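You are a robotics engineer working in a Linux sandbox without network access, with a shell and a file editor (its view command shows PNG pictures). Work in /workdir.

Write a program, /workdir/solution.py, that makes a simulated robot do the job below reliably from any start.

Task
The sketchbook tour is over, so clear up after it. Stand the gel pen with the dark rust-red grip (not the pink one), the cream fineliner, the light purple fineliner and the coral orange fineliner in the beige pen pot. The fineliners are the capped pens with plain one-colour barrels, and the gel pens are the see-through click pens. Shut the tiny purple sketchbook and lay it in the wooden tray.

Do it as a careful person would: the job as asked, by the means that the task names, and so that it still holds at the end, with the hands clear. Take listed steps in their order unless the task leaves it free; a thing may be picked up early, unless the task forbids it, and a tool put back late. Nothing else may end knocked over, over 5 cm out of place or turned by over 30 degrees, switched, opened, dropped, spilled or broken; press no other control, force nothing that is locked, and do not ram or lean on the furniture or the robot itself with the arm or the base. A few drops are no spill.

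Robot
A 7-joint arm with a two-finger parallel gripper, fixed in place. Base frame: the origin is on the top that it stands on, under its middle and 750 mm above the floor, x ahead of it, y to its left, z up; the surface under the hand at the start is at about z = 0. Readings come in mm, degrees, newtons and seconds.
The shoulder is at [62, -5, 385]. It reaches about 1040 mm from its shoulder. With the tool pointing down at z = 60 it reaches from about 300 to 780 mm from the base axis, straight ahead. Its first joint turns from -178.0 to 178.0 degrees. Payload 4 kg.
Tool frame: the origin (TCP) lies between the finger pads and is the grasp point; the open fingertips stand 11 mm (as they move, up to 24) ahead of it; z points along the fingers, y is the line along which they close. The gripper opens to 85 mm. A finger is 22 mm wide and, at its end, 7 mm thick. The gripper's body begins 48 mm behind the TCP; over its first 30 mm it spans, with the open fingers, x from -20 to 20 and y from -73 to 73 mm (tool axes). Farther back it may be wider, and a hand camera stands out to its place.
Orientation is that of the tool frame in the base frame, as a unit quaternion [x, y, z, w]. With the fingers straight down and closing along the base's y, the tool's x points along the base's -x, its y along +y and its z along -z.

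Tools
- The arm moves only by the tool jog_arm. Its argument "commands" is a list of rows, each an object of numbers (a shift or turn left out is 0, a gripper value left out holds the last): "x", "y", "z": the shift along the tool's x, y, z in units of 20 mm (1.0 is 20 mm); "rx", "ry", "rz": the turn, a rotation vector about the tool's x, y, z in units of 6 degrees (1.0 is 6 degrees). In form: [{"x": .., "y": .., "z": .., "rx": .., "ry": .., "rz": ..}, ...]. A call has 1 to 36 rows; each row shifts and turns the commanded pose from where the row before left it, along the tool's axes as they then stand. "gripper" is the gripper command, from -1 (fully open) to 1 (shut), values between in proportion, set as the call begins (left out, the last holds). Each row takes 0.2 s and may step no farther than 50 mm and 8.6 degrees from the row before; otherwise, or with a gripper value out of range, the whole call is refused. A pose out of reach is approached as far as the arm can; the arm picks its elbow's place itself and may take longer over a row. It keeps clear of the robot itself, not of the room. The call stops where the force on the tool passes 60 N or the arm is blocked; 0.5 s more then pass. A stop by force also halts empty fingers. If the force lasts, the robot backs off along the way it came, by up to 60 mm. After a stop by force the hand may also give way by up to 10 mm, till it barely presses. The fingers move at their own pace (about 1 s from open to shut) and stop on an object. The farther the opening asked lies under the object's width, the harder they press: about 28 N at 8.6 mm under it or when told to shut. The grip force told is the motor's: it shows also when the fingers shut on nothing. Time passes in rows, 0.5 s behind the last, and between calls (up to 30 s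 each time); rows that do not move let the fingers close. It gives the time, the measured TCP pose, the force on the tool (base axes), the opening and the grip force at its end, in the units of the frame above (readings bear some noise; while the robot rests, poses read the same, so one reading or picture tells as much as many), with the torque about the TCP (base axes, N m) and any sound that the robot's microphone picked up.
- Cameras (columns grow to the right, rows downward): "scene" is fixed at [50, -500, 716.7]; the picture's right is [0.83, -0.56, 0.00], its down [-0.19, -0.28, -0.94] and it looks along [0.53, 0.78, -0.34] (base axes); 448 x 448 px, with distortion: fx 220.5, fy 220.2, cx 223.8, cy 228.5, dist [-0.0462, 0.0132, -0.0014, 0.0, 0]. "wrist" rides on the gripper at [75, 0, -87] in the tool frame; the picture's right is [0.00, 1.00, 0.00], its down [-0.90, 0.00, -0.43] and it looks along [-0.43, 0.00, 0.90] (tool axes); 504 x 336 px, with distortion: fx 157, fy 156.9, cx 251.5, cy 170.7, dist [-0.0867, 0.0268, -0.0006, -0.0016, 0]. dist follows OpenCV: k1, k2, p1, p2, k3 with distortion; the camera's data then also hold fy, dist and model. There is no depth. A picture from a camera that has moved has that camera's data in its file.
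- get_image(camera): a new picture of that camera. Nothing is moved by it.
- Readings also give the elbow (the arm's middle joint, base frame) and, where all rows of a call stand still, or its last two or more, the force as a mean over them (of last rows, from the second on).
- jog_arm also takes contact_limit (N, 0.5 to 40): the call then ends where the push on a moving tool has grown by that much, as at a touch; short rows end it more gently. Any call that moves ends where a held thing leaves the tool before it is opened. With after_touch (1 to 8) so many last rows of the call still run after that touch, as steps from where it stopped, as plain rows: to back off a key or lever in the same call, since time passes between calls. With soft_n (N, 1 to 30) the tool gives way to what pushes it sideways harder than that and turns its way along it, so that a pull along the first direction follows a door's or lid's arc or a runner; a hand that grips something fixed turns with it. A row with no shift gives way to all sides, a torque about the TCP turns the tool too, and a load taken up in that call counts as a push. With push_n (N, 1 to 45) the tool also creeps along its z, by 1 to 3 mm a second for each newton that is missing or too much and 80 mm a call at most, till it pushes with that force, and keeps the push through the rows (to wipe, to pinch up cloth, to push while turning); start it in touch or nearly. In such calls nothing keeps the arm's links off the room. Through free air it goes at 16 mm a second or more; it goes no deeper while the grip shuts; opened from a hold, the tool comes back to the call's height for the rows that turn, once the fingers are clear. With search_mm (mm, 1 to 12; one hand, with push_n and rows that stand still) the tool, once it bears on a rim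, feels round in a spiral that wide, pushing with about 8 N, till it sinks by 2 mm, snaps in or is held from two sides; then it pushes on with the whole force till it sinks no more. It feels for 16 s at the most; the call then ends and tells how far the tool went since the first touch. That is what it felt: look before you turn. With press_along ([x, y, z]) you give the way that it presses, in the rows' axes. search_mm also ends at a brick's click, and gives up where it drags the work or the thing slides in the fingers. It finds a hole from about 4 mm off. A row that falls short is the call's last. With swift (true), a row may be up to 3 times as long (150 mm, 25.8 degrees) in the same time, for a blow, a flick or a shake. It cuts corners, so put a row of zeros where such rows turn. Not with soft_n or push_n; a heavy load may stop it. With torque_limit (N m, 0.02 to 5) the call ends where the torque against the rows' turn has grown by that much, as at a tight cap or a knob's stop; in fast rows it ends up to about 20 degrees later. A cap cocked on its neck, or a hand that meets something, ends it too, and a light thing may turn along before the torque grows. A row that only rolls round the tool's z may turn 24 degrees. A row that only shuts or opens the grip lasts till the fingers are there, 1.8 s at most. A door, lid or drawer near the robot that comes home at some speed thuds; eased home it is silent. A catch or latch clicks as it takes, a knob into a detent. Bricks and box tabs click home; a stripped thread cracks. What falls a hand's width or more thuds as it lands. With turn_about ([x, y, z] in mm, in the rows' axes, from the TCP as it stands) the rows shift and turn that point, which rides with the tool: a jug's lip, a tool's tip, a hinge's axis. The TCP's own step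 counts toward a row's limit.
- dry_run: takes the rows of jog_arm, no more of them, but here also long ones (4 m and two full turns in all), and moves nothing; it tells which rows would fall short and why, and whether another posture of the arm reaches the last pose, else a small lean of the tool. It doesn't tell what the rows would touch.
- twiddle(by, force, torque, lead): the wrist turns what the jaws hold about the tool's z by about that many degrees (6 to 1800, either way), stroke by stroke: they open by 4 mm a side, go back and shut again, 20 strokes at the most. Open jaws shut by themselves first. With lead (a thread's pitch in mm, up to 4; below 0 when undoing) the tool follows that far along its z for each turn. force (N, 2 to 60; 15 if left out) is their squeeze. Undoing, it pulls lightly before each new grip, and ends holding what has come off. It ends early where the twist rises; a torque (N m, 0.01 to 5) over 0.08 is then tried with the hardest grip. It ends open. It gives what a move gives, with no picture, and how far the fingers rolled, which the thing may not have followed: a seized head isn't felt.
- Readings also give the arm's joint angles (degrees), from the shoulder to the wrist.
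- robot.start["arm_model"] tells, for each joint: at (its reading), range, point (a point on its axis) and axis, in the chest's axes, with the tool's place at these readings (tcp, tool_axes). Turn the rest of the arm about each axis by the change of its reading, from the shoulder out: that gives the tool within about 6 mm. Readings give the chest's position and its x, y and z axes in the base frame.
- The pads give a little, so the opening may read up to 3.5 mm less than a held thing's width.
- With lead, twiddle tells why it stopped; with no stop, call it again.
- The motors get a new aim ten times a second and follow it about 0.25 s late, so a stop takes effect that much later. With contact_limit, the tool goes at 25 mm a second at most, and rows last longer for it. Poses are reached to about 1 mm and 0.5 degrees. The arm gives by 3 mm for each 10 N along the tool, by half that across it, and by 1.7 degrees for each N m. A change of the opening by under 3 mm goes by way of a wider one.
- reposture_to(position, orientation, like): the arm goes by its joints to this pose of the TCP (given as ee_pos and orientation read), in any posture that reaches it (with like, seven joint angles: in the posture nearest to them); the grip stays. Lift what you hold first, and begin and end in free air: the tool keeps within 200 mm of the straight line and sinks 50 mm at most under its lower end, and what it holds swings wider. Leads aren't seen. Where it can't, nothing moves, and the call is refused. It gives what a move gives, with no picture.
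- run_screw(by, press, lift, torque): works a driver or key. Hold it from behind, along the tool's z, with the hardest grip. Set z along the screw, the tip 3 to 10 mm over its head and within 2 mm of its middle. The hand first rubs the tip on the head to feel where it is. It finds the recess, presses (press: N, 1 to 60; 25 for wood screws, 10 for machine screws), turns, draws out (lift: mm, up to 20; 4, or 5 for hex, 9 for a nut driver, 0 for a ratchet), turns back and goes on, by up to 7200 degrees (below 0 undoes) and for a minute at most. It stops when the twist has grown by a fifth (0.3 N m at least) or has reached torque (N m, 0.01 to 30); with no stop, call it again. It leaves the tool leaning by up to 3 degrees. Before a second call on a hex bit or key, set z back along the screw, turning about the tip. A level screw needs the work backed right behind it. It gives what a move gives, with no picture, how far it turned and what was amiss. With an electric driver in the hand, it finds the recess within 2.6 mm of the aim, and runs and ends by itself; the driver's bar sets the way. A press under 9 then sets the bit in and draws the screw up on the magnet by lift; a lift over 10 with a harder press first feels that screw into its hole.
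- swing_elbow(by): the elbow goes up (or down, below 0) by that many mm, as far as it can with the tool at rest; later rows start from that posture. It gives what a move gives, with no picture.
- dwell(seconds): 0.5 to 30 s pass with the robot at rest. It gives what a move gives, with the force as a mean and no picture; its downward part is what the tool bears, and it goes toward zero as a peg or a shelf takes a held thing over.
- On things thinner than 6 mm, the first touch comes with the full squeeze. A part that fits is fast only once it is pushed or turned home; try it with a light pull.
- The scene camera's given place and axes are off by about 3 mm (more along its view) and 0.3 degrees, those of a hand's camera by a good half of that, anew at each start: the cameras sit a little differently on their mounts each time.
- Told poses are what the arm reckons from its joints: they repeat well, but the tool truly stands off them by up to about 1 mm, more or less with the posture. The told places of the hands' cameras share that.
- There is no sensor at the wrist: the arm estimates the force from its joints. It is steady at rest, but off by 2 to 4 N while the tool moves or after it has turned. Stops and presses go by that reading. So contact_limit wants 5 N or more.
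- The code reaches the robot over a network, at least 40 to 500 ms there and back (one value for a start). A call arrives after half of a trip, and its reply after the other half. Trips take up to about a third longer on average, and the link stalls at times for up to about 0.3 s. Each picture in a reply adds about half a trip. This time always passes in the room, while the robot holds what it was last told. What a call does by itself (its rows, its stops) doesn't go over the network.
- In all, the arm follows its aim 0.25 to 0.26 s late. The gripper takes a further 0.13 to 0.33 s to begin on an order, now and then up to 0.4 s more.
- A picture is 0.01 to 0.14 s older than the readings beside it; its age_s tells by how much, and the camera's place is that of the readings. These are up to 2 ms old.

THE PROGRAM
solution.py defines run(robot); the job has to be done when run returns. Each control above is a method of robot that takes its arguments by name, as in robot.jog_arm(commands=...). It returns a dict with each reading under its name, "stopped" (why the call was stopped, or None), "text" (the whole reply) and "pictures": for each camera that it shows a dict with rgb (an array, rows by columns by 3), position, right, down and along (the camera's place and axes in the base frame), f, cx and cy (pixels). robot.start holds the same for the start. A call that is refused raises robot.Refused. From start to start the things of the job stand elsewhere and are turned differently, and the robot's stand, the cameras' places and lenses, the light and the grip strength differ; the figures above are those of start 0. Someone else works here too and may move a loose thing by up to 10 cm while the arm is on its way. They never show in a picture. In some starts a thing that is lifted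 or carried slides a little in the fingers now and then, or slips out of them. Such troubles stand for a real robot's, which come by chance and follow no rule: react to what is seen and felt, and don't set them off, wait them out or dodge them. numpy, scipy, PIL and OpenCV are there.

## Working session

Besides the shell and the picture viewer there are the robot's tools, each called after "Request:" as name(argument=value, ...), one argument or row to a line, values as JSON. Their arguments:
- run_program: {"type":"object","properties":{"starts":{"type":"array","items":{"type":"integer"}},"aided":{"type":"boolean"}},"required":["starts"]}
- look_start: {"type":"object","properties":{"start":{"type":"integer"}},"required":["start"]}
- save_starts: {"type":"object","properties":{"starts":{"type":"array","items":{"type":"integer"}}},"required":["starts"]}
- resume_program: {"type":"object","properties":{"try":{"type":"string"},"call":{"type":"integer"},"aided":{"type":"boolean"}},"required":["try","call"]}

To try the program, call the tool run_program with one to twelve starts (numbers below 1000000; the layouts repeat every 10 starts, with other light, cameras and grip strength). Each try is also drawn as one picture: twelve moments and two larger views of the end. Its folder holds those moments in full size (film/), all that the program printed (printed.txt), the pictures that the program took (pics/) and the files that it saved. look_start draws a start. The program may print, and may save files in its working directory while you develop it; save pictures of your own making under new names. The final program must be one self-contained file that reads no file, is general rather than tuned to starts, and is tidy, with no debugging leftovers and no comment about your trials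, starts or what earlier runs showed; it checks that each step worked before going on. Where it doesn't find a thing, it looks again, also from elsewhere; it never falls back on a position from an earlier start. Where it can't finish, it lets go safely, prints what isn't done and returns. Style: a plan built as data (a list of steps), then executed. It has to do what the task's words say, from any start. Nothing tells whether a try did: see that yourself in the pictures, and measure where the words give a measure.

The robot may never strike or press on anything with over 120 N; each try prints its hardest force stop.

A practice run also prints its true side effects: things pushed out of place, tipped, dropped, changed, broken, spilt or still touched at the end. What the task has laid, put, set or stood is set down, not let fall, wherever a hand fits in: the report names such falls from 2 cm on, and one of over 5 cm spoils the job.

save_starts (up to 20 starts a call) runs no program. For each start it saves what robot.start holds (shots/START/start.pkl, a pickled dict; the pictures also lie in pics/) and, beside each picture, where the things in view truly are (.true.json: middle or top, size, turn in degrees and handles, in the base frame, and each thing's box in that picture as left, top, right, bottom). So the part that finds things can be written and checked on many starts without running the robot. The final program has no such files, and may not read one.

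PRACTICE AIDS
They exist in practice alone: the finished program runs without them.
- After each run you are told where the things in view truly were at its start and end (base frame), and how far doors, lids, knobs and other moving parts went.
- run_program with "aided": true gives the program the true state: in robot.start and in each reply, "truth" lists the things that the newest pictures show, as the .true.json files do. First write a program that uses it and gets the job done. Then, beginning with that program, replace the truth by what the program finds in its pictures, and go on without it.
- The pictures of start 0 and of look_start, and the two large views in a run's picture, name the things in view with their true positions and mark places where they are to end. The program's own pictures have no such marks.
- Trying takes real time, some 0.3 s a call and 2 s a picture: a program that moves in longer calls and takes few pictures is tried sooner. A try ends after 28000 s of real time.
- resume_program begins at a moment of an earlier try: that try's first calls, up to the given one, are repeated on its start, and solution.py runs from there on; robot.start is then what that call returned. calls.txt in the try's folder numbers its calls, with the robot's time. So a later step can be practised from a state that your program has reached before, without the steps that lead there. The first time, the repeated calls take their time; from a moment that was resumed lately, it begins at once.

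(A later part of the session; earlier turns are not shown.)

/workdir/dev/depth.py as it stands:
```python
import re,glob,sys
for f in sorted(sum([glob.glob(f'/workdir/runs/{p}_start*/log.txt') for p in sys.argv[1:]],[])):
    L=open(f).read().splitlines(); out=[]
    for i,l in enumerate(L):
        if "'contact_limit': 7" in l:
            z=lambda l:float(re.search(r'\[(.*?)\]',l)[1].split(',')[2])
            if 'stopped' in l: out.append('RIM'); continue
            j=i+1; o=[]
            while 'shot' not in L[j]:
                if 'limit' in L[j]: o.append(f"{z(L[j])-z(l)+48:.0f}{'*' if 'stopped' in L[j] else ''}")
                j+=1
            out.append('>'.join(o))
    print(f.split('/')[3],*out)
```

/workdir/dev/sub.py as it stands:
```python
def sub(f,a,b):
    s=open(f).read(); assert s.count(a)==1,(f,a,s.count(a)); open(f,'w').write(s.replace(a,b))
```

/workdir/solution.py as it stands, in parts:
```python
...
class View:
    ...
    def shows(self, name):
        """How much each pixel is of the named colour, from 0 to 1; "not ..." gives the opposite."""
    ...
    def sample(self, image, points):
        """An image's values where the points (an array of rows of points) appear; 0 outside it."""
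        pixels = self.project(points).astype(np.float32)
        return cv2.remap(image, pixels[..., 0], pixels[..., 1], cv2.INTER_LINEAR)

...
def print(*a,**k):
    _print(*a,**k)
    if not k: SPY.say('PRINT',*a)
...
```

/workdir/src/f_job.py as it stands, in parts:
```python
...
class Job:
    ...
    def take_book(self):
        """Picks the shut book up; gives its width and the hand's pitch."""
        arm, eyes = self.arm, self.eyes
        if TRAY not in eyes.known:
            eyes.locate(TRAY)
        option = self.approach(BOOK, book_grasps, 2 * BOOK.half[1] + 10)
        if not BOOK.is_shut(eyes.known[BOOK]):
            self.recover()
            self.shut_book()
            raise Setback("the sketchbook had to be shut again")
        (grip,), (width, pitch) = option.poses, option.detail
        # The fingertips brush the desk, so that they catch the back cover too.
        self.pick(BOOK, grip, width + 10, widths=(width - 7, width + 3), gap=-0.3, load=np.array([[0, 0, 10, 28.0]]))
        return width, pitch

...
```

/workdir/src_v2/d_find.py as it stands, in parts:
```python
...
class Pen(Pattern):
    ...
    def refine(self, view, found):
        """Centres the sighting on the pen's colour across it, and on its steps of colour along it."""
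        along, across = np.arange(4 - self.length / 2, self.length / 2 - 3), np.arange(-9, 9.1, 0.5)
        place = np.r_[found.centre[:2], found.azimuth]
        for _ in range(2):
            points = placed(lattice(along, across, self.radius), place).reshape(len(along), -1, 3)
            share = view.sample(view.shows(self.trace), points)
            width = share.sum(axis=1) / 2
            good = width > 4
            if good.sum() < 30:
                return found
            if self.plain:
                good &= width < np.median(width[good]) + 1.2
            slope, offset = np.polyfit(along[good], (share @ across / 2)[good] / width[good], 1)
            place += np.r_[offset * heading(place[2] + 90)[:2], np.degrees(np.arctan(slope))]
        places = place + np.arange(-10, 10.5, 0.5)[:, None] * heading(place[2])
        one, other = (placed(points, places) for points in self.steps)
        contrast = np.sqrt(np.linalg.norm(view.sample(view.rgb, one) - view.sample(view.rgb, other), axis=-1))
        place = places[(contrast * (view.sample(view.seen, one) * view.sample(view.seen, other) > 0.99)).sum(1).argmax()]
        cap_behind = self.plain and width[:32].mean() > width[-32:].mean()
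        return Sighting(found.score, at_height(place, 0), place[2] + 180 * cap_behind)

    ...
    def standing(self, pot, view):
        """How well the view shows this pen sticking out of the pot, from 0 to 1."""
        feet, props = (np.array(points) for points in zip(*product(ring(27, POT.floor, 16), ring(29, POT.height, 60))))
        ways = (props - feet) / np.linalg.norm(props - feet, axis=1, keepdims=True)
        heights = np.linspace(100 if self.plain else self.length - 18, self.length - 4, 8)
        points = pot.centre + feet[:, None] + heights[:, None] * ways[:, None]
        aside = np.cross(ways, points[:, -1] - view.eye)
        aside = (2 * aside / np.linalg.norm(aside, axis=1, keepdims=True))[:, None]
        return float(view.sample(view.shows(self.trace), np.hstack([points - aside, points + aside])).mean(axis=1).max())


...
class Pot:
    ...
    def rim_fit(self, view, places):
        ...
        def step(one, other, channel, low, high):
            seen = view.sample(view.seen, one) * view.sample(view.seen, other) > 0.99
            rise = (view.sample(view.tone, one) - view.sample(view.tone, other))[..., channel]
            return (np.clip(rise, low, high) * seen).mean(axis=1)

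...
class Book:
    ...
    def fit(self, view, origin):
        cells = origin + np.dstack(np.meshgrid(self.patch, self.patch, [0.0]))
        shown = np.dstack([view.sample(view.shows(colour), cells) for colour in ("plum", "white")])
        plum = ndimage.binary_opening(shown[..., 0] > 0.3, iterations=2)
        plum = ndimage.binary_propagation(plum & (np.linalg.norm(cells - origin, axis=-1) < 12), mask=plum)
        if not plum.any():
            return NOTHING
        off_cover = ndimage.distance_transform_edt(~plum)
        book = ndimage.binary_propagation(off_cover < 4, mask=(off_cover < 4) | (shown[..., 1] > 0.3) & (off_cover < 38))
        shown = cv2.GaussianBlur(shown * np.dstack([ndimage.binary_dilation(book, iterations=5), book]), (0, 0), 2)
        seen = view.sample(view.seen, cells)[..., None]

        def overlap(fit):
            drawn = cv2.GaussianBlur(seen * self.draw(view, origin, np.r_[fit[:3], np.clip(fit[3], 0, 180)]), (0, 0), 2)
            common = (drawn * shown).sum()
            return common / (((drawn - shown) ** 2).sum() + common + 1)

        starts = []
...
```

```bash
cd /workdir && for d in runs/018* runs/019*; do echo -n "$d: "; grep -h -A1 pen_contrast $d/log.txt | grep -B1 "find pen pot" | grep contrast | awk '{printf "%s ", $2}'; echo; done; python dev/depth.py 019 | tail -30; cat src/*.py > solution.py; awk 'length>120{print FILENAME": "FNR": "length}' src/*.py; python -m pyflakes solution.py 2>&1 | head; cat dev/spy.py; cat dev/sub.py
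```

```text
runs/018_start100: 1.091 0.090 0.364 0.596 
runs/018_start104: 1.172 0.100 0.377 0.589 
runs/018_start107: 1.129 0.135 0.413 0.771 
runs/018_start108: 1.104 0.135 0.471 0.649 
runs/019_start101: 1.141 0.141 0.182 0.419 0.711 
runs/019_start102: 1.127 0.091 0.262 0.390 0.634 
runs/019_start105: 1.557 0.834 0.141 0.341 0.436 
runs/019_start106: 1.038 0.099 0.302 0.307 0.417 
runs/019_start107: 0.122 0.433 0.700 
019_start101 5 4 3 2
019_start102 5 5 4 5
019_start105 1 3 4 4
019_start106 2 5 4 4
019_start107 3 1 4
src/d_find.py: 98: 121
src/d_find.py: 113: 121
src/d_find.py: 267: 121
python3.13: No module named pyflakes
import pickle as _pk
np.set_printoptions(precision=1,suppress=True,linewidth=200)
class Spy:
    """dev only: logs calls and keeps pictures"""
    def __init__(s,robot):
        s.r=robot; s.start=robot.start; s.Refused=robot.Refused; s.last=robot.start; s.shots=[]; s.log=open('log.txt','w')
        for cam,pic in robot.start['pictures'].items(): s.keep(cam,robot.start)
    def keep(s,cam,r):
        s.shots.append({'pic':r['pictures'][cam],'truth':r.get('truth'),'p':np.array(s.last['ee_pos']),'R':Rotation.from_quat(s.last['orientation']).as_matrix(),'w':s.last['gripper_width'],'cam':cam})
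    def say(s,*a): print(*a,file=s.log,flush=True)
    def __getattr__(s,name):
        f=getattr(s.r,name)
        def call(**kw):
            try: r=f(**kw)
            except s.Refused as e:
                s.say(name,'REFUSED',e); raise
            if name=='get_image':
                s.keep(kw['camera'],r); s.say('  shot',len(s.shots)-1,kw['camera'])
            elif 'ee_pos' in r:
                s.last=r
                extra={k:v for k,v in r.items() if k not in ('stopped','text','time_s','ee_pos','orientation','wrist_force','moment','gripper_width','gripper_force','joint angles','elbow',"joints allow a turn about the tool's z of",'chest position','chest axes','truth','pictures')}
                s.say(' ',name[:3],{k:round(v,2) for k,v in kw.items() if k in('gripper','contact_limit')} or '',r['time_s'],r['ee_pos'],'F',r['wrist_force'],'w',r['gripper_width'],'q',np.round(r['joint angles']).astype(int),(r['stopped'] or '')[:90],{k[:30]:str(v)[:30] for k,v in extra.items() if k!='mean force' and not k.startswith('stopped in')} or '')
            return r
        return call
    def save(s): _pk.dump(s.shots,open('shots.pkl','wb'))
def _wrap(cls,name,fmt):
    f=getattr(cls,name)
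    def g(*a,**k):
        import time; t=time.process_time()
        r=f(*a,**k); SPY.say('   ',name,fmt(a,r),f'{time.process_time()-t:.1f}s'); return r
    setattr(cls,name,g)
_S=lambda r:f'{r.score:.2f} {r.centre} az {r.azimuth:.1f} c {r.cover:.0f}'
_wrap(Eyes,'find',lambda a,r:a[1].name+' '+_S(r))
_wrap(Eyes,'stays',lambda a,r:f'{a[1].name} {r}')
_wrap(Job,'pen_contrast',lambda a,r:f'{r:.3f}')
_wrap(Pen,'standing',lambda a,r:f'{a[0].name} {r:.2f}')
_wrap(Arm,'choose',lambda a,r:f'cost {r[0].cost:.0f} {r[0].detail} {r[1].round()}')
_co=carry_out
def carry_out(job,step):
    SPY.say('STEP',step.aim); return _co(job,step)
_print=print
def print(*a,**k):
    _print(*a,**k)
    if not k: SPY.say('PRINT',*a)
_run=run
def run(robot):
    global SPY
    SPY=Spy(robot)
    try: _run(SPY)
    finally: SPY.save()
def sub(f,a,b):
    s=open(f).read(); assert s.count(a)==1,(f,a,s.count(a)); open(f,'w').write(s.replace(a,b))
```

```bash
cd /workdir && for d in runs/018* runs/019*; do echo -n "$d: "; grep -h -A1 pen_contrast $d/log.txt | grep -B1 "jog" | grep contrast | awk '{printf "%s ", $2}'; echo; done
cat > /tmp/e.py <<'EOF'
exec(open('dev/sub.py').read())
f='src/d_find.py'
sub(f,"""        place = places[(contrast * (view.sample(view.seen, one) * view.sample(view.seen, other) > 0.99)).sum(1).argmax()]
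""","""        seen = view.sample(view.seen, one) * view.sample(view.seen, other) > 0.99
        place = places[(contrast * seen).sum(axis=1).argmax()]
""")
sub(f,"""        return float(view.sample(view.shows(self.trace), np.hstack([points - aside, points + aside])).mean(axis=1).max())
""","""        shown = view.sample(view.shows(self.trace), np.hstack([points - aside, points + aside]))
        return float(shown.mean(axis=1).max())
""")
sub(f,"""        book = ndimage.binary_propagation(off_cover < 4, mask=(off_cover < 4) | (shown[..., 1] > 0.3) & (off_cover < 38))
""","""        page = (shown[..., 1] > 0.3) & (off_cover < 38)
        book = ndimage.binary_propagation(off_cover < 4, mask=(off_cover < 4) | page)
""")
EOF
python /tmp/e.py && cat src/*.py > solution.py && awk 'length>120{print FILENAME": "FNR": "length}' solution.py
python - <<'EOF'
import ast,re,collections
s=open('/workdir/solution.py').read()
t=ast.parse(s)
names=set()
for n in ast.walk(t):
    if isinstance(n,(ast.FunctionDef,ast.ClassDef)): names.add(n.name)
    if isinstance(n,ast.Name) and isinstance(n.ctx,ast.Store): names.add(n.id)
    if isinstance(n,ast.Attribute) and isinstance(n.ctx,ast.Store): names.add(n.attr)
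    if isinstance(n,ast.arg): names.add(n.arg)
    if isinstance(n,ast.alias): names.add(n.asname or n.name)
for n in sorted(names):
    c=len(re.findall(r'\b'+re.escape(n)+r'\b',s))
    if c<2: print('unused',n)
# local unused
for fn in ast.walk(t):
    if isinstance(fn,ast.FunctionDef):
        st={n.id for n in ast.walk(fn) if isinstance(n,ast.Name) and isinstance(n.ctx,ast.Store)}|{a.arg for a in fn.args.args}
        ld={n.id for n in ast.walk(fn) if isinstance(n,ast.Name) and isinstance(n.ctx,ast.Load)}
        for n in st-ld-{'self','_'}: print('local unused',fn.name,n)
EOF
grep -n "open(\|truth\|pickle\|trial\|start [0-9]" solution.py; md5sum solution.py
```

```text
runs/018_start100: 0.002 0.002 0.003 
runs/018_start104: 0.004 0.008 0.005 0.005 
runs/018_start107: 0.002 0.005 0.139 0.004 
runs/018_start108: 0.004 0.000 0.003 0.002 
runs/019_start101: 0.000 0.003 0.000 0.007 
runs/019_start102: 0.004 0.001 0.006 0.006 
runs/019_start105: 0.006 0.008 0.004 0.009 
runs/019_start106: 0.002 0.004 0.004 0.000 
runs/019_start107: 0.004 0.000 0.004 
local unused take_book arm
7c698d3cb48246e07bd041c8f2f75b05  solution.py
```

```bash
cd /workdir && grep -B8 -A22 "pen_contrast 0.139" runs/018_start107/log.txt | cut -c1-170
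cat > /tmp/e.py <<'EOF'
exec(open('dev/sub.py').read())
f='src/f_job.py'
sub(f,'''gives its width and the hand's pitch."""
        arm, eyes = self.arm, self.eyes
''','''gives its width and the hand's pitch."""
        eyes = self.eyes
''')
EOF
python /tmp/e.py && cat src/*.py > solution.py && python -c "import ast;ast.parse(open('solution.py').read())" && cp -r src src_v3 && md5sum solution.py
```

```text
  rep  381.6 [464.4, 551.7, 267.8] F [-1.0, 3.1, -1.5] w 10.3 q [ 64  54 -20  77  81  69  58]  
  shot 71 wrist
    pen_contrast 0.413 0.0s
    find pen pot 0.48 [560.8 549.2   0. ] az 0.0 c 0 0.0s
  jog  383.8 [586.5, 535.5, 254.0] F [-2.4, 2.0, -1.6] w 10.3 q [ 47  58 -28  59  68  62  89]  
  jog {'contact_limit': 7} 386.8 [585.4, 534.2, 196.5] F [0.7, -0.1, 0.8] w 10.3 q [ 47  62 -26  62  72  58  83]  
  jog {'contact_limit': 6.0} 391.0 [583.7, 534.2, 150.8] F [0.5, 0.5, 0.0] w 10.3 q [ 48  66 -24  63  74  55  78]  
  shot 72 wrist
    pen_contrast 0.139 0.0s
  jog  393.1 [587.2, 534.8, 253.7] F [1.1, 0.0, -0.8] w 10.3 q [ 47  58 -27  59  67  62  89]  
  jog  394.6 [463.9, 551.9, 268.0] F [0.1, 1.6, -1.3] w 10.3 q [ 65  54 -19  78  81  68  58]  
    choose cost 80 None [47. 48.  0. 58.  0. 74.  0.] 0.2s
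  rep  395.9 [468.8, 564.4, 316.8] F [-0.3, 1.1, -2.7] w 10.3 q [ 65  50 -19  76  81  69  58]  
  rep  398.9 [497.8, 457.3, 281.4] F [1.2, -0.4, 0.7] w 10.3 q [ 56  48 -10  64  41  71  29]  
  rep  401.7 [496.5, 477.7, 313.6] F [0.7, -2.1, 1.5] w 10.3 q [47 46 -2 54  1 74  0]  
  rep  402.7 [474.9, 453.9, 272.6] F [1.7, -1.9, 1.5] w 10.3 q [47 48 -2 58  1 74 -1]  
  shot 73 wrist
    find pen pot 0.37 [310.3 527.8   0. ] az 0.0 c 0 0.3s
  shot 74 scene
    find pen pot 0.94 [563.3 550.4   0. ] az 0.0 c 0 0.1s
    find pen pot 0.94 [563.1 550.3   0. ] az 0.0 c 0 0.1s
    find pen pot 0.93 [562.8 550.4   0. ] az 0.0 c 0 0.1s
    find pen pot 0.94 [563.  550.4   0. ] az 0.0 c 0 0.1s
    find pen pot 0.37 [310.3 527.8   0. ] az 0.0 c 0 0.2s
    find pen pot 0.87 [569.2 550.2   0. ] az 0.0 c 0 0.2s
    choose cost 20 None [47. 47.  0. 60.  0. 73.  0.] 0.0s
  rep  404.9 [470.2, 450.1, 272.0] F [2.8, -1.2, 0.8] w 10.3 q [47 47 -2 60  1 73 -1]  
  shot 75 wrist
    find pen pot 0.33 [275.2 501.2   0. ] az 0.0 c 0 0.2s
    choose cost 50 None [50. 53.  0. 53. -0. 59.  0.] 0.1s
  rep  406.9 [517.1, 552.5, 255.2] F [2.0, -2.7, 1.5] w 10.3 q [50 53  0 53  0 59  0]  
1c9dbf0be358dc9d09b803c9caa9d2f2  solution.py
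```

Request:
run_program(
  starts=[110,111,112,113,114,115,116,117,118,119],
)

```text
start 110: the program ran to its end; ended at 306 s after 174 calls; force stops 0; side effects: none; picture: runs/020_start110/film.png
truly, at the start (base frame, mm): gel pen middle [730.0, 280.0, 6.0], turned 38.0 degrees; pen pot middle [409.0, 75.0, 44.0], turned 96.0 degrees; fineliner pen middle [487.0, 272.0, 5.0], turned -33.0 degrees; fineliner pen middle [515.0, 268.0, 5.0], turned -44.0 degrees; fineliner pen middle [497.0, 234.0, 5.0], turned 135.0 degrees; tiny sketchbook cover middle [613.0, 205.0, 18.0], turned to 115.0 degrees (shut 0.0, open 180.0); wooden display tray middle [897.0, 31.0, 9.0], turned -15.0 degrees; lamp arm middle [481.0, 518.0, 428.0], turned to -0.0 degrees (shut 0.0, open 50.0); lamp cord middle [376.0, 470.0, 11.0]; pen cap middle [456.0, 225.0, 6.0], turned -33.0 degrees; pen cap middle [475.0, 228.0, 6.0], turned -44.0 degrees; pen cap middle [537.0, 276.0, 6.0], turned 135.0 degrees; pen cap middle [516.0, 233.0, 6.0], turned -60.0 degrees; fineliner pen middle [562.0, 259.0, 5.0], turned -60.0 degrees; lamp button middle [485.0, 555.0, 20.0], slid to -0.0 (shut 0.0, open 3.0); lamp plug middle [335.0, 687.0, 143.0], turned 0.0 degrees
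truly, at the end (base frame, mm): gel pen middle [408.0, 83.0, 58.0], turned 6.0 degrees; pen pot middle [409.0, 75.0, 44.0], turned 96.0 degrees; fineliner pen middle [391.0, 87.0, 73.0], turned 38.0 degrees; fineliner pen middle [410.0, 100.0, 75.0], turned 28.0 degrees; fineliner pen middle [384.0, 80.0, 77.0], turned 33.0 degrees; tiny sketchbook cover middle [855.0, 39.0, 14.0], turned to -0.0 degrees (shut 0.0, open 180.0); wooden display tray middle [898.0, 31.0, 9.0], turned -15.0 degrees; tiny sketchbook charm middle [885.0, 63.0, 10.0], turned to -0.0 degrees (shut -70.0, open 70.0); gel pen middle [695.0, 232.0, 7.0], turned -132.0 degrees; drawing card middle [900.0, 165.0, 0.0], turned 4.0 degrees; cobalt gel pen middle [657.0, 229.0, 7.0], turned -119.0 degrees; light gel pen middle [719.0, 257.0, 6.0], turned 43.0 degrees; navy gel pen middle [694.0, 261.0, 6.0], turned 46.0 degrees; fineliner pen middle [562.0, 259.0, 5.0], turned -60.0 degrees; drawing card middle [1015.0, 160.0, 0.0], turned -7.0 degrees; tiny notebook cover middle [883.0, 302.0, 7.0], turned to -0.0 degrees (shut 0.0, open 180.0)
truly, parts that move: tiny sketchbook cover turns from 0 (shut) to 180 (open) degrees: 115 at the start, -0 to 115 on the way, -0 at the end; lamp arm turns from 0 (shut) to 50 (open) degrees: -0 at the start, -0 to -0 on the way, -0 at the end; lamp button slides from 0 (shut) to 3 (open) mm: -0 at the start, -0 to -0 on the way, -0 at the end; fourteenth tiny sketchbook leaf turns from 0 (shut) to 180 (open) degrees: -0 at the start, -0 to -0 on the way, -0 at the end; tiny sketchbook charm turns from -70 (shut) to 70 (open) degrees: 0 at the start, -70 to 0 on the way, -0 at the end; tiny notebook cover turns from 0 (shut) to 180 (open) degrees: -0 at the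 start, -0 to -0 on the way, -0 at the end; navy pen button slides from 0 (shut) to 6 (open) mm: -0 at the start, -0 to -0 on the way, -0 at the end; rust pen button slides from 0 (shut) to 6 (open) mm: -0 at the start, -0 to -0 on the way, -0 at the end
All done.

start 111: the program ran to its end; ended at 369 s after 178 calls; force stops 0; side effects: none; picture: runs/020_start111/film.png
truly, at the start (base frame, mm): gel pen middle [531.0, 134.0, 6.0], turned -97.0 degrees; pen pot middle [584.0, 598.0, 44.0], turned -86.0 degrees; fineliner pen middle [696.0, 312.0, 5.0], turned -168.0 degrees; fineliner pen middle [674.0, 295.0, 5.0], turned -179.0 degrees; fineliner pen middle [663.0, 332.0, 5.0], turned 0.0 degrees; tiny sketchbook cover middle [560.0, 270.0, 18.0], turned to 115.0 degrees (shut 0.0, open 180.0); wooden display tray middle [295.0, 268.0, 9.0], turned -97.0 degrees; fourteenth tiny sketchbook leaf middle [578.0, 289.0, 9.0], turned to -0.0 degrees (shut 0.0, open 180.0); cobalt gel pen middle [546.0, 222.0, 7.0], turned 106.0 degrees; gel pen middle [521.0, 194.0, 7.0], turned 93.0 degrees; navy gel pen middle [543.0, 173.0, 6.0], turned -89.0 degrees; light gel pen middle [521.0, 158.0, 6.0], turned -92.0 degrees; fineliner pen middle [635.0, 268.0, 5.0], turned 165.0 degrees; pen cap middle [664.0, 274.0, 6.0], turned 0.0 degrees
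truly, at the end (base frame, mm): gel pen middle [591.0, 599.0, 58.0], turned -99.0 degrees; pen pot middle [584.0, 598.0, 44.0], turned -86.0 degrees; fineliner pen middle [601.0, 615.0, 74.0], turned -74.0 degrees; fineliner pen middle [608.0, 593.0, 75.0], turned -76.0 degrees; fineliner pen middle [594.0, 623.0, 78.0], turned -77.0 degrees; tiny sketchbook cover middle [299.0, 268.0, 14.0], turned to -0.0 degrees (shut 0.0, open 180.0); wooden display tray middle [294.0, 267.0, 9.0], turned -97.0 degrees; drawing card middle [329.0, 96.0, 0.0], turned -131.0 degrees; gel pen middle [521.0, 194.0, 7.0], turned 93.0 degrees; light gel pen middle [521.0, 159.0, 6.0], turned -91.0 degrees; cobalt gel pen middle [546.0, 222.0, 7.0], turned 106.0 degrees; navy gel pen middle [543.0, 173.0, 6.0], turned -89.0 degrees; tiny notebook cover middle [438.0, 10.0, 7.0], turned to -0.0 degrees (shut 0.0, open 180.0); drawing card middle [244.0, 18.0, 0.0], turned -142.0 degrees; fineliner pen middle [635.0, 268.0, 5.0], turned 165.0 degrees; tin lid middle [354.0, -85.0, 26.0], turned -125.0 degrees
truly, parts that move: tiny sketchbook cover turns from 0 (shut) to 180 (open) degrees: 115 at the start, -0 to 115 on the way, -0 at the end; fourteenth tiny sketchbook leaf turns from 0 (shut) to 180 (open) degrees: -0 at the start, -0 to -0 on the way, -0 at the end; tiny notebook cover turns from 0 (shut) to 180 (open) degrees: -0 at the start, -0 to -0 on the way, -0 at the end; tiny sketchbook charm turns from -70 (shut) to 70 (open) degrees: 0 at the start, -70 to 0.4 on the way, 0 at the end; navy pen button slides from 0 (shut) to 6 (open) mm: -0 at the start, -0 to -0 on the way, -0 at the end; sky pen button slides from 0 (shut) to 6 (open) mm: -0 at the start, -0 to -0 on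 the way, -0 at the end; rust pen button slides from 0 (shut) to 6 (open) mm: -0 at the start, -0 to -0 on the way, -0 at the end; cobalt pen button slides from 0 (shut) to 6 (open) mm: -0 at the start, -0 to -0 on the way, -0 at the end
All done.

start 112: the program ran to its end; ended at 333 s after 173 calls; force stops 0; side effects: none; picture: runs/020_start112/film.png
truly, at the start (base frame, mm): gel pen middle [531.0, 134.0, 6.0], turned -97.0 degrees; pen pot middle [520.0, 629.0, 44.0], turned 127.0 degrees; fineliner pen middle [696.0, 312.0, 5.0], turned -168.0 degrees; fineliner pen middle [674.0, 295.0, 5.0], turned -179.0 degrees; fineliner pen middle [663.0, 332.0, 5.0], turned 0.0 degrees; tiny sketchbook cover middle [560.0, 270.0, 18.0], turned to 115.0 degrees (shut 0.0, open 180.0); wooden display tray middle [373.0, 355.0, 9.0], turned 66.0 degrees; gel pen middle [521.0, 193.0, 7.0], turned 93.0 degrees; drawing card middle [329.0, 95.0, 0.0], turned -131.0 degrees; cobalt gel pen middle [546.0, 222.0, 7.0], turned 106.0 degrees; fourteenth tiny sketchbook leaf middle [578.0, 289.0, 9.0], turned to -0.0 degrees (shut 0.0, open 180.0); light gel pen middle [521.0, 158.0, 6.0], turned -92.0 degrees
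truly, at the end (base frame, mm): gel pen middle [522.0, 635.0, 59.0], turned 164.0 degrees; pen pot middle [520.0, 629.0, 44.0], turned 127.0 degrees; fineliner pen middle [530.0, 651.0, 74.0], turned -4.0 degrees; fineliner pen middle [497.0, 641.0, 75.0], turned 1.0 degrees; tiny sketchbook cover middle [375.0, 355.0, 14.0], turned to -0.0 degrees (shut 0.0, open 180.0); tiny sketchbook middle [375.0, 355.0, 8.0], turned -24.0 degrees; wooden display tray middle [373.0, 355.0, 9.0], turned 66.0 degrees; drawing card middle [329.0, 95.0, 0.0], turned -131.0 degrees; gel pen middle [521.0, 193.0, 7.0], turned 93.0 degrees; cobalt gel pen middle [546.0, 222.0, 7.0], turned 106.0 degrees; light gel pen middle [522.0, 158.0, 6.0], turned -91.0 degrees; navy gel pen middle [543.0, 173.0, 6.0], turned -89.0 degrees; drawing card middle [244.0, 18.0, 0.0], turned -142.0 degrees; fineliner pen middle [634.0, 268.0, 5.0], turned 166.0 degrees; navy pen button middle [611.0, 176.0, 5.0], slid to -0.0 (shut 0.0, open 6.0); tiny notebook cover middle [438.0, 10.0, 7.0], turned to -0.0 degrees (shut 0.0, open 180.0)
truly, parts that move: tiny sketchbook cover turns from 0 (shut) to 180 (open) degrees: 115 at the start, -0 to 115 on the way, -0 at the end; fourteenth tiny sketchbook leaf turns from 0 (shut) to 180 (open) degrees: -0 at the start, -0 to -0 on the way, -0 at the end; tiny sketchbook charm turns from -70 (shut) to 70 (open) degrees: 0 at the start, -70 to 0.3 on the way, -0 at the end; navy pen button slides from 0 (shut) to 6 (open) mm: -0 at the start, -0 to -0 on the way, -0 at the end; tiny notebook cover turns from 0 (shut) to 180 (open) degrees: -0 at the start, -0 to -0 on the way, -0 at the end; sky pen button slides from 0 (shut) to 6 (open) mm: -0 at the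 start, -0 to -0 on the way, -0 at the end; rust pen button slides from 0 (shut) to 6 (open) mm: -0 at the start, -0 to -0 on the way, -0 at the end; cobalt pen button slides from 0 (shut) to 6 (open) mm: -0 at the start, -0 to -0 on the way, -0 at the end
All done.

start 113: the program ran to its end; ended at 368 s after 183 calls; force stops 0; side effects: none; picture: runs/020_start113/film.png
truly, at the start (base frame, mm): gel pen middle [531.0, 134.0, 6.0], turned -97.0 degrees; pen pot middle [507.0, 578.0, 44.0], turned -158.0 degrees; fineliner pen middle [696.0, 312.0, 5.0], turned -168.0 degrees; fineliner pen middle [674.0, 295.0, 5.0], turned -179.0 degrees; fineliner pen middle [663.0, 332.0, 5.0], turned 0.0 degrees; tiny sketchbook cover middle [560.0, 270.0, 18.0], turned to 115.0 degrees (shut 0.0, open 180.0); tiny sketchbook middle [579.0, 290.0, 3.0], turned -134.0 degrees; wooden display tray middle [318.0, 349.0, 9.0], turned -53.0 degrees; fineliner pen middle [659.0, -65.0, 5.0], turned 47.0 degrees; fineliner pen middle [669.0, -43.0, 5.0], turned 46.0 degrees; fineliner pen middle [679.0, -22.0, 5.0], turned 44.0 degrees; pen cap middle [699.0, -103.0, 6.0], turned 47.0 degrees; pen cap middle [708.0, -83.0, 6.0], turned 46.0 degrees; pen cap middle [717.0, -63.0, 6.0], turned 44.0 degrees; tiny notebook cover middle [438.0, 10.0, 7.0], turned to -0.0 degrees (shut 0.0, open 180.0); stapler lever middle [492.0, -266.0, 35.0], turned to -9.0 degrees (shut -9.0, open 0.0)
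truly, at the end (base frame, mm): gel pen middle [509.0, 585.0, 58.0], turned -29.0 degrees; pen pot middle [507.0, 578.0, 44.0], turned -158.0 degrees; fineliner pen middle [497.0, 590.0, 69.0], turned -68.0 degrees; fineliner pen middle [518.0, 599.0, 74.0], turned -10.0 degrees; fineliner pen middle [486.0, 590.0, 74.0], turned -8.0 degrees; tiny sketchbook cover middle [318.0, 347.0, 14.0], turned to -0.0 degrees (shut 0.0, open 180.0); tiny sketchbook middle [318.0, 347.0, 8.0], turned -142.0 degrees; wooden display tray middle [318.0, 351.0, 9.0], turned -53.0 degrees; drawing card middle [329.0, 96.0, 0.0], turned -131.0 degrees; cobalt pen button middle [480.0, 203.0, 5.0], slid to -0.0 (shut 0.0, open 6.0); gel pen middle [521.0, 194.0, 7.0], turned 93.0 degrees; cobalt gel pen middle [546.0, 222.0, 7.0], turned 106.0 degrees; light gel pen middle [521.0, 159.0, 6.0], turned -91.0 degrees; drawing card middle [244.0, 18.0, 0.0], turned -142.0 degrees; navy gel pen middle [543.0, 173.0, 6.0], turned -89.0 degrees; tiny notebook cover middle [438.0, 10.0, 7.0], turned to -0.0 degrees (shut 0.0, open 180.0)
truly, parts that move: tiny sketchbook cover turns from 0 (shut) to 180 (open) degrees: 115 at the start, -0 to 115 on the way, -0 at the end; tiny notebook cover turns from 0 (shut) to 180 (open) degrees: -0 at the start, -0 to -0 on the way, -0 at the end; stapler lever turns from -9 (shut) to 0 (open) degrees: -9 at the start, -9 to -9 on the way, -9 at the end; fourteenth tiny sketchbook leaf turns from 0 (shut) to 180 (open) degrees: -0 at the start, -0 to -0 on the way, -0 at the end; tiny sketchbook charm turns from -70 (shut) to 70 (open) degrees: 0 at the start, -70 to 0.2 on the way, -0 at the end; navy pen button slides from 0 (shut) to 6 (open) mm: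 -0 at the start, -0 to -0 on the way, -0 at the end; sky pen button slides from 0 (shut) to 6 (open) mm: -0 at the start, -0 to -0 on the way, -0 at the end; rust pen button slides from 0 (shut) to 6 (open) mm: -0 at the start, -0 to -0 on the way, -0 at the end
All done.

start 114: the program ran to its end; ended at 319 s after 176 calls; force stops 0; side effects: none; picture: runs/020_start114/film.png
truly, at the start (base frame, mm): gel pen middle [531.0, 134.0, 6.0], turned -97.0 degrees; pen pot middle [475.0, 511.0, 44.0], turned 99.0 degrees; fineliner pen middle [696.0, 312.0, 5.0], turned -168.0 degrees; fineliner pen middle [674.0, 295.0, 5.0], turned -179.0 degrees; fineliner pen middle [663.0, 332.0, 5.0], turned 0.0 degrees; tiny sketchbook cover middle [560.0, 270.0, 18.0], turned to 115.0 degrees (shut 0.0, open 180.0); wooden display tray middle [251.0, 254.0, 9.0], turned 99.0 degrees; tiny notebook cover middle [438.0, 10.0, 7.0], turned to -0.0 degrees (shut 0.0, open 180.0); light gel pen middle [521.0, 158.0, 6.0], turned -92.0 degrees; lamp arm middle [875.0, 142.0, 428.0], turned to -0.0 degrees (shut 0.0, open 50.0); navy gel pen middle [543.0, 173.0, 6.0], turned -89.0 degrees; fineliner pen middle [679.0, -22.0, 5.0], turned 44.0 degrees; fineliner pen middle [669.0, -43.0, 5.0], turned 46.0 degrees; gel pen middle [521.0, 194.0, 7.0], turned 93.0 degrees; fineliner pen middle [659.0, -65.0, 5.0], turned 47.0 degrees; cobalt gel pen middle [546.0, 222.0, 7.0], turned 106.0 degrees
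truly, at the end (base frame, mm): gel pen middle [476.0, 518.0, 58.0], turned -17.0 degrees; pen pot middle [475.0, 511.0, 44.0], turned 99.0 degrees; fineliner pen middle [460.0, 529.0, 75.0], turned 15.0 degrees; fineliner pen middle [482.0, 535.0, 75.0], turned 14.0 degrees; fineliner pen middle [452.0, 522.0, 76.0], turned -77.0 degrees; tiny sketchbook cover middle [246.0, 296.0, 14.0], turned to -0.0 degrees (shut 0.0, open 180.0); wooden display tray middle [250.0, 253.0, 9.0], turned 100.0 degrees; drawing card middle [329.0, 96.0, 0.0], turned -131.0 degrees; gel pen middle [521.0, 194.0, 7.0], turned 93.0 degrees; cobalt gel pen middle [546.0, 222.0, 7.0], turned 106.0 degrees; light gel pen middle [521.0, 159.0, 6.0], turned -92.0 degrees; drawing card middle [244.0, 18.0, 0.0], turned -142.0 degrees; navy gel pen middle [543.0, 173.0, 6.0], turned -89.0 degrees; tiny notebook cover middle [438.0, 10.0, 7.0], turned to -0.0 degrees (shut 0.0, open 180.0); fineliner pen middle [627.0, 266.0, 5.0], turned 173.0 degrees; tin lid middle [354.0, -85.0, 26.0], turned -125.0 degrees
truly, parts that move: tiny sketchbook cover turns from 0 (shut) to 180 (open) degrees: 115 at the start, -0 to 115 on the way, -0 at the end; tiny notebook cover turns from 0 (shut) to 180 (open) degrees: -0 at the start, -0 to -0 on the way, -0 at the end; lamp arm turns from 0 (shut) to 50 (open) degrees: -0 at the start, -0 to -0 on the way, -0 at the end; fourteenth tiny sketchbook leaf turns from 0 (shut) to 180 (open) degrees: -0 at the start, -0 to -0 on the way, -0 at the end; tiny sketchbook charm turns from -70 (shut) to 70 (open) degrees: 0 at the start, -70 to 0.3 on the way, -0 at the end; navy pen button slides from 0 (shut) to 6 (open) mm: -0 at the start, -0 to -0 on the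 way, -0 at the end; sky pen button slides from 0 (shut) to 6 (open) mm: -0 at the start, -0 to -0 on the way, -0 at the end; rust pen button slides from 0 (shut) to 6 (open) mm: -0 at the start, -0 to -0 on the way, -0 at the end
All done.

start 115: the program ran to its end; ended at 372 s after 180 calls; force stops 0; side effects: none; picture: runs/020_start115/film.png
truly, at the start (base frame, mm): gel pen middle [630.0, 280.0, 6.0], turned 38.0 degrees; pen pot middle [402.0, 5.0, 44.0], turned 176.0 degrees; fineliner pen middle [387.0, 272.0, 5.0], turned -33.0 degrees; fineliner pen middle [415.0, 268.0, 5.0], turned -44.0 degrees; fineliner pen middle [397.0, 234.0, 5.0], turned 135.0 degrees; tiny sketchbook cover middle [513.0, 205.0, 18.0], turned to 115.0 degrees (shut 0.0, open 180.0); tiny sketchbook middle [486.0, 205.0, 3.0], turned 1.0 degrees; wooden display tray middle [823.0, -76.0, 9.0], turned -29.0 degrees; fourteenth tiny sketchbook leaf middle [486.0, 205.0, 9.0], turned to -0.0 degrees (shut 0.0, open 180.0); cobalt gel pen middle [557.0, 229.0, 7.0], turned -119.0 degrees; gel pen middle [595.0, 232.0, 7.0], turned -132.0 degrees; navy gel pen middle [594.0, 261.0, 6.0], turned 46.0 degrees; light gel pen middle [619.0, 257.0, 6.0], turned 43.0 degrees; pen cap middle [416.0, 233.0, 6.0], turned -60.0 degrees; fineliner pen middle [462.0, 259.0, 5.0], turned -60.0 degrees; pen cap middle [375.0, 228.0, 6.0], turned -44.0 degrees
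truly, at the end (base frame, mm): pen pot middle [402.0, 5.0, 44.0], turned 176.0 degrees; fineliner pen middle [386.0, -11.0, 73.0], turned 157.0 degrees; tiny sketchbook cover middle [803.0, -63.0, 14.0], turned to -0.0 degrees (shut 0.0, open 180.0); wooden display tray middle [824.0, -76.0, 9.0], turned -29.0 degrees; drawing card middle [800.0, 165.0, 0.0], turned 4.0 degrees; coral pen button middle [646.0, 187.0, 5.0], slid to -0.0 (shut 0.0, open 6.0); drawing card middle [915.0, 160.0, 0.0], turned -7.0 degrees; cobalt pen button middle [617.0, 196.0, 5.0], slid to -0.0 (shut 0.0, open 6.0); gel pen middle [595.0, 232.0, 7.0], turned -132.0 degrees; cobalt gel pen middle [557.0, 229.0, 7.0], turned -119.0 degrees; light gel pen middle [619.0, 257.0, 6.0], turned 44.0 degrees; picture card middle [1035.0, 165.0, 0.0], turned 9.0 degrees; navy gel pen middle [594.0, 261.0, 6.0], turned 46.0 degrees; tiny notebook cover middle [783.0, 302.0, 7.0], turned to -0.0 degrees (shut 0.0, open 180.0)
truly, parts that move: tiny sketchbook cover turns from 0 (shut) to 180 (open) degrees: 115 at the start, -0 to 115 on the way, -0 at the end; fourteenth tiny sketchbook leaf turns from 0 (shut) to 180 (open) degrees: -0 at the start, -0 to -0 on the way, -0 at the end; tiny notebook cover turns from 0 (shut) to 180 (open) degrees: -0 at the start, -0 to -0 on the way, -0 at the end; tiny sketchbook charm turns from -70 (shut) to 70 (open) degrees: 0 at the start, -70 to 42.5 on the way, -0 at the end; navy pen button slides from 0 (shut) to 6 (open) mm: -0 at the start, -0 to -0 on the way, -0 at the end; sky pen button slides from 0 (shut) to 6 (open) mm: -0 at the start, -0 to -0 on the way, -0 at the end; rust pen button slides from 0 (shut) to 6 (open) mm: -0 at the start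, -0 to -0 on the way, -0 at the end; cobalt pen button slides from 0 (shut) to 6 (open) mm: -0 at the start, -0 to -0 on the way, -0 at the end
Setback in 'shut the sketchbook': the cover is still open
All done.

start 116: the program ran to its end; ended at 329 s after 193 calls; force stops 0; side effects: none; picture: runs/020_start116/film.png
truly, at the start (base frame, mm): gel pen middle [531.0, 134.0, 6.0], turned -97.0 degrees; pen pot middle [530.0, 387.0, 44.0], turned 51.0 degrees; fineliner pen middle [696.0, 312.0, 5.0], turned -168.0 degrees; fineliner pen middle [674.0, 295.0, 5.0], turned -179.0 degrees; fineliner pen middle [663.0, 332.0, 5.0], turned 0.0 degrees; tiny sketchbook cover middle [560.0, 270.0, 18.0], turned to 115.0 degrees (shut 0.0, open 180.0); wooden display tray middle [299.0, 405.0, 9.0], turned -115.0 degrees; tiny notebook cover middle [438.0, 10.0, 7.0], turned to -0.0 degrees (shut 0.0, open 180.0); light gel pen middle [521.0, 158.0, 6.0], turned -92.0 degrees; navy gel pen middle [543.0, 173.0, 6.0], turned -89.0 degrees; gel pen middle [521.0, 193.0, 7.0], turned 93.0 degrees; tin lid middle [354.0, -85.0, 26.0], turned -125.0 degrees; fineliner pen middle [669.0, -44.0, 5.0], turned 46.0 degrees; fineliner pen middle [679.0, -22.0, 5.0], turned 44.0 degrees; fineliner pen middle [659.0, -65.0, 5.0], turned 47.0 degrees; cobalt gel pen middle [546.0, 222.0, 7.0], turned 106.0 degrees
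truly, at the end (base frame, mm): gel pen middle [531.0, 395.0, 58.0], turned -13.0 degrees; pen pot middle [530.0, 387.0, 44.0], turned 51.0 degrees; fineliner pen middle [537.0, 410.0, 74.0], turned 13.0 degrees; fineliner pen middle [507.0, 394.0, 73.0], turned 9.0 degrees; tiny sketchbook cover middle [302.0, 405.0, 14.0], turned to -0.0 degrees (shut 0.0, open 180.0); wooden display tray middle [298.0, 405.0, 9.0], turned -115.0 degrees; drawing card middle [329.0, 95.0, 0.0], turned -131.0 degrees; gel pen middle [521.0, 193.0, 7.0], turned 93.0 degrees; cobalt gel pen middle [546.0, 222.0, 7.0], turned 106.0 degrees; light gel pen middle [521.0, 158.0, 6.0], turned -92.0 degrees; navy gel pen middle [543.0, 173.0, 6.0], turned -89.0 degrees; drawing card middle [244.0, 18.0, 0.0], turned -142.0 degrees; fineliner pen middle [635.0, 268.0, 5.0], turned 165.0 degrees; tiny notebook cover middle [438.0, 10.0, 7.0], turned to -0.0 degrees (shut 0.0, open 180.0); tiny notebook middle [438.0, 10.0, 3.0], turned -143.0 degrees; pen cap middle [649.0, 319.0, 6.0], turned 165.0 degrees
truly, parts that move: tiny sketchbook cover turns from 0 (shut) to 180 (open) degrees: 115 at the start, -0 to 115 on the way, -0 at the end; tiny notebook cover turns from 0 (shut) to 180 (open) degrees: -0 at the start, -0 to -0 on the way, -0 at the end; fourteenth tiny sketchbook leaf turns from 0 (shut) to 180 (open) degrees: -0 at the start, -0 to -0 on the way, -0 at the end; tiny sketchbook charm turns from -70 (shut) to 70 (open) degrees: 0 at the start, -70 to 2 on the way, -0 at the end; navy pen button slides from 0 (shut) to 6 (open) mm: -0 at the start, -0 to -0 on the way, -0 at the end; rust pen button slides from 0 (shut) to 6 (open) mm: -0 at the start, -0 to -0 on the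 way, -0 at the end; sky pen button slides from 0 (shut) to 6 (open) mm: -0 at the start, -0 to -0 on the way, -0 at the end; coral pen button slides from 0 (shut) to 6 (open) mm: -0 at the start, -0 to -0 on the way, -0 at the end
All done.

start 117: the program ran to its end; ended at 363 s after 209 calls; force stops 0; side effects: none; picture: runs/020_start117/film.png
truly, at the start (base frame, mm): gel pen middle [531.0, 134.0, 6.0], turned -97.0 degrees; pen pot middle [563.0, 550.0, 44.0], turned -150.0 degrees; fineliner pen middle [696.0, 312.0, 5.0], turned -168.0 degrees; fineliner pen middle [674.0, 295.0, 5.0], turned -179.0 degrees; fineliner pen middle [663.0, 332.0, 5.0], turned 0.0 degrees; tiny sketchbook cover middle [560.0, 270.0, 18.0], turned to 115.0 degrees (shut 0.0, open 180.0); wooden display tray middle [216.0, 287.0, 9.0], turned -73.0 degrees; tiny notebook cover middle [438.0, 10.0, 7.0], turned to -0.0 degrees (shut 0.0, open 180.0); tin lid middle [354.0, -85.0, 26.0], turned -125.0 degrees; round tin middle [354.0, -85.0, 14.0], turned -125.0 degrees; light gel pen middle [521.0, 158.0, 6.0], turned -92.0 degrees; drawing card middle [329.0, 96.0, 0.0], turned -131.0 degrees; navy gel pen middle [543.0, 173.0, 6.0], turned -89.0 degrees; gel pen middle [521.0, 194.0, 7.0], turned 93.0 degrees; lamp arm middle [875.0, 142.0, 428.0], turned to -0.0 degrees (shut 0.0, open 50.0); cobalt gel pen middle [546.0, 222.0, 7.0], turned 106.0 degrees
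truly, at the end (base frame, mm): gel pen middle [568.0, 556.0, 58.0], turned 4.0 degrees; pen pot middle [563.0, 550.0, 44.0], turned -150.0 degrees; fineliner pen middle [557.0, 563.0, 68.0], turned -74.0 degrees; fineliner pen middle [579.0, 569.0, 75.0], turned -2.0 degrees; fineliner pen middle [546.0, 565.0, 73.0], turned -6.0 degrees; tiny sketchbook cover middle [209.0, 307.0, 14.0], turned to -0.0 degrees (shut 0.0, open 180.0); tiny sketchbook middle [209.0, 307.0, 8.0], turned 17.0 degrees; wooden display tray middle [216.0, 287.0, 9.0], turned -73.0 degrees; drawing card middle [329.0, 96.0, 0.0], turned -131.0 degrees; gel pen middle [521.0, 194.0, 7.0], turned 93.0 degrees; cobalt gel pen middle [546.0, 222.0, 7.0], turned 106.0 degrees; light gel pen middle [521.0, 158.0, 6.0], turned -92.0 degrees; drawing card middle [244.0, 18.0, 0.0], turned -142.0 degrees; navy gel pen middle [543.0, 173.0, 6.0], turned -89.0 degrees; tiny notebook cover middle [438.0, 10.0, 7.0], turned to -0.0 degrees (shut 0.0, open 180.0); fineliner pen middle [634.0, 268.0, 5.0], turned 165.0 degrees
truly, parts that move: tiny sketchbook cover turns from 0 (shut) to 180 (open) degrees: 115 at the start, -0 to 115 on the way, -0 at the end; tiny notebook cover turns from 0 (shut) to 180 (open) degrees: -0 at the start, -0 to -0 on the way, -0 at the end; lamp arm turns from 0 (shut) to 50 (open) degrees: -0 at the start, -0 to -0 on the way, -0 at the end; fourteenth tiny sketchbook leaf turns from 0 (shut) to 180 (open) degrees: -0 at the start, -0 to -0 on the way, -0 at the end; tiny sketchbook charm turns from -70 (shut) to 70 (open) degrees: 0 at the start, -70 to 41.4 on the way, -0 at the end; navy pen button slides from 0 (shut) to 6 (open) mm: -0 at the start, -0 to -0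 on the way, -0 at the end; sky pen button slides from 0 (shut) to 6 (open) mm: -0 at the start, -0 to -0 on the way, -0 at the end; rust pen button slides from 0 (shut) to 6 (open) mm: -0 at the start, -0 to -0 on the way, -0 at the end
Setback in 'shut the sketchbook': the cover is still open
All done.

start 118: the program ran to its end; ended at 321 s after 181 calls; force stops 0; side effects: none; picture: runs/020_start118/film.png
truly, at the start (base frame, mm): gel pen middle [531.0, 134.0, 6.0], turned -97.0 degrees; pen pot middle [679.0, 716.0, 44.0], turned -161.0 degrees; fineliner pen middle [696.0, 312.0, 5.0], turned -168.0 degrees; fineliner pen middle [674.0, 295.0, 5.0], turned -179.0 degrees; fineliner pen middle [663.0, 332.0, 5.0], turned 0.0 degrees; tiny sketchbook cover middle [560.0, 270.0, 18.0], turned to 115.0 degrees (shut 0.0, open 180.0); tiny sketchbook middle [579.0, 290.0, 3.0], turned -134.0 degrees; wooden display tray middle [357.0, 315.0, 9.0], turned -136.0 degrees
truly, at the end (base frame, mm): gel pen middle [691.0, 728.0, 63.0], turned -77.0 degrees; pen pot middle [679.0, 716.0, 44.0], turned -161.0 degrees; fineliner pen middle [687.0, 720.0, 72.0], turned -59.0 degrees; fineliner pen middle [698.0, 719.0, 70.0], turned -53.0 degrees; fineliner pen middle [684.0, 742.0, 77.0], turned -61.0 degrees; tiny sketchbook cover middle [357.0, 315.0, 14.0], turned to -0.0 degrees (shut 0.0, open 180.0); wooden display tray middle [356.0, 315.0, 9.0], turned -136.0 degrees; drawing card middle [329.0, 96.0, 0.0], turned -131.0 degrees; gel pen middle [521.0, 194.0, 7.0], turned 93.0 degrees; cobalt gel pen middle [546.0, 222.0, 7.0], turned 106.0 degrees; light gel pen middle [521.0, 159.0, 6.0], turned -91.0 degrees;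 navy gel pen middle [543.0, 173.0, 6.0], turned -89.0 degrees; tiny notebook cover middle [438.0, 10.0, 7.0], turned to -0.0 degrees (shut 0.0, open 180.0); tiny notebook middle [438.0, 10.0, 3.0], turned -143.0 degrees; drawing card middle [244.0, 18.0, 0.0], turned -142.0 degrees; fineliner pen middle [635.0, 268.0, 5.0], turned 165.0 degrees
truly, parts that move: tiny sketchbook cover turns from 0 (shut) to 180 (open) degrees: 115 at the start, -0 to 115 on the way, -0 at the end; fourteenth tiny sketchbook leaf turns from 0 (shut) to 180 (open) degrees: -0 at the start, -0 to -0 on the way, -0 at the end; tiny notebook cover turns from 0 (shut) to 180 (open) degrees: -0 at the start, -0 to -0 on the way, -0 at the end; tiny sketchbook charm turns from -70 (shut) to 70 (open) degrees: 0 at the start, -70 to 0.5 on the way, -0 at the end; navy pen button slides from 0 (shut) to 6 (open) mm: -0 at the start, -0 to -0 on the way, -0 at the end; sky pen button slides from 0 (shut) to 6 (open) mm: -0 at the start, -0 to -0 on the way, -0 at the end; rust pen button slides from 0 (shut) to 6 (open) mm: -0 at the start, -0 to -0 on the way, -0 at the end; cobalt pen button slides from 0 (shut) to 6 (open) mm: -0 at the start, -0 to -0 on the way, -0 at the end
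All done.

start 119: the program ran to its end; ended at 1333 s after 716 calls; force stops 0; side effects: none; picture: runs/020_start119/film.png
truly, at the start (base frame, mm): gel pen middle [531.0, 134.0, 6.0], turned -97.0 degrees; pen pot middle [330.0, 414.0, 44.0], turned -157.0 degrees; fineliner pen middle [696.0, 312.0, 5.0], turned -168.0 degrees; fineliner pen middle [674.0, 295.0, 5.0], turned -179.0 degrees; fineliner pen middle [663.0, 332.0, 5.0], turned 0.0 degrees; tiny sketchbook cover middle [560.0, 270.0, 18.0], turned to 115.0 degrees (shut 0.0, open 180.0); wooden display tray middle [160.0, 288.0, 9.0], turned -165.0 degrees; tiny notebook cover middle [438.0, 10.0, 7.0], turned to -0.0 degrees (shut 0.0, open 180.0); fineliner pen middle [659.0, -65.0, 5.0], turned 47.0 degrees; fineliner pen middle [669.0, -43.0, 5.0], turned 46.0 degrees; fineliner pen middle [679.0, -22.0, 5.0], turned 44.0 degrees; tin lid middle [354.0, -85.0, 26.0], turned -125.0 degrees; lamp arm middle [875.0, 142.0, 428.0], turned to -0.0 degrees (shut 0.0, open 50.0); light gel pen middle [521.0, 158.0, 6.0], turned -92.0 degrees; navy gel pen middle [543.0, 173.0, 6.0], turned -89.0 degrees; round tin middle [354.0, -85.0, 14.0], turned -125.0 degrees
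truly, at the end (base frame, mm): gel pen middle [329.0, 420.0, 58.0], turned 7.0 degrees; pen pot middle [330.0, 414.0, 44.0], turned -157.0 degrees; fineliner pen middle [311.0, 427.0, 75.0], turned 28.0 degrees; fineliner pen middle [331.0, 438.0, 75.0], turned 25.0 degrees; fineliner pen middle [305.0, 417.0, 76.0], turned 29.0 degrees; tiny sketchbook cover middle [387.0, 584.0, 1.0], turned to 2.9 degrees (shut 0.0, open 180.0); tiny sketchbook middle [387.0, 584.0, 8.0], turned -52.0 degrees; wooden display tray middle [160.0, 288.0, 9.0], turned -165.0 degrees; rust pen button middle [309.0, 455.0, 114.0], slid to -0.0 (shut 0.0, open 6.0); pen cap middle [648.0, 319.0, 6.0], turned 165.0 degrees; cobalt gel pen middle [546.0, 222.0, 7.0], turned 106.0 degrees; gel pen middle [521.0, 194.0, 7.0], turned 93.0 degrees; fineliner pen middle [634.0, 268.0, 5.0], turned 165.0 degrees
truly, parts that move: tiny sketchbook cover turns from 0 (shut) to 180 (open) degrees: 115 at the start, -0 to 115 on the way, 2.9 at the end; tiny notebook cover turns from 0 (shut) to 180 (open) degrees: -0 at the start, -0 to -0 on the way, -0 at the end; lamp arm turns from 0 (shut) to 50 (open) degrees: -0 at the start, -0 to -0 on the way, -0 at the end; fourteenth tiny sketchbook leaf turns from 0 (shut) to 180 (open) degrees: -0 at the start, -0 to 2.9 on the way, 2.9 at the end; tiny sketchbook charm turns from -70 (shut) to 70 (open) degrees: 0 at the start, -70 to 9.5 on the way, 9.5 at the end; navy pen button slides from 0 (shut) to 6 (open) mm: -0 at the start, -0 to -0 on the way, -0 at the end; sky pen button slides from 0 (shut) to 6 (open) mm: -0 at the start, -0 to -0 on the way, -0 at the end; rust pen button slides from 0 (shut) to 6 (open) mm: -0 at the start, -0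 to -0 on the way, -0 at the end
Setback in 'lay the sketchbook in the tray': the load has slipped out of the fingers
Setback in 'lay the sketchbook in the tray': the tiny sketchbook does not stay where it was seen
Setback in 'lay the sketchbook in the tray': the tiny sketchbook does not stay where it was seen
Setback in 'lay the sketchbook in the tray': the tiny sketchbook does not stay where it was seen
Setback in 'lay the sketchbook in the tray': the tiny sketchbook does not stay where it was seen
Setback in 'lay the sketchbook in the tray': the tiny sketchbook does not stay where it was seen
Setback in 'press its cover home': the tiny sketchbook does not stay where it was seen
Setback in 'press its cover home': the tiny sketchbook does not stay where it was seen
Setback in 'press its cover home': the tiny sketchbook does not stay where it was seen
Setback in 'press its cover home': the tiny sketchbook does not stay where it was seen
Setback in 'press its cover home': the tiny sketchbook does not stay where it was seen
Setback in 'press its cover home': the tiny sketchbook does not stay where it was seen
Not done: lay the sketchbook in the tray; press its cover home
```

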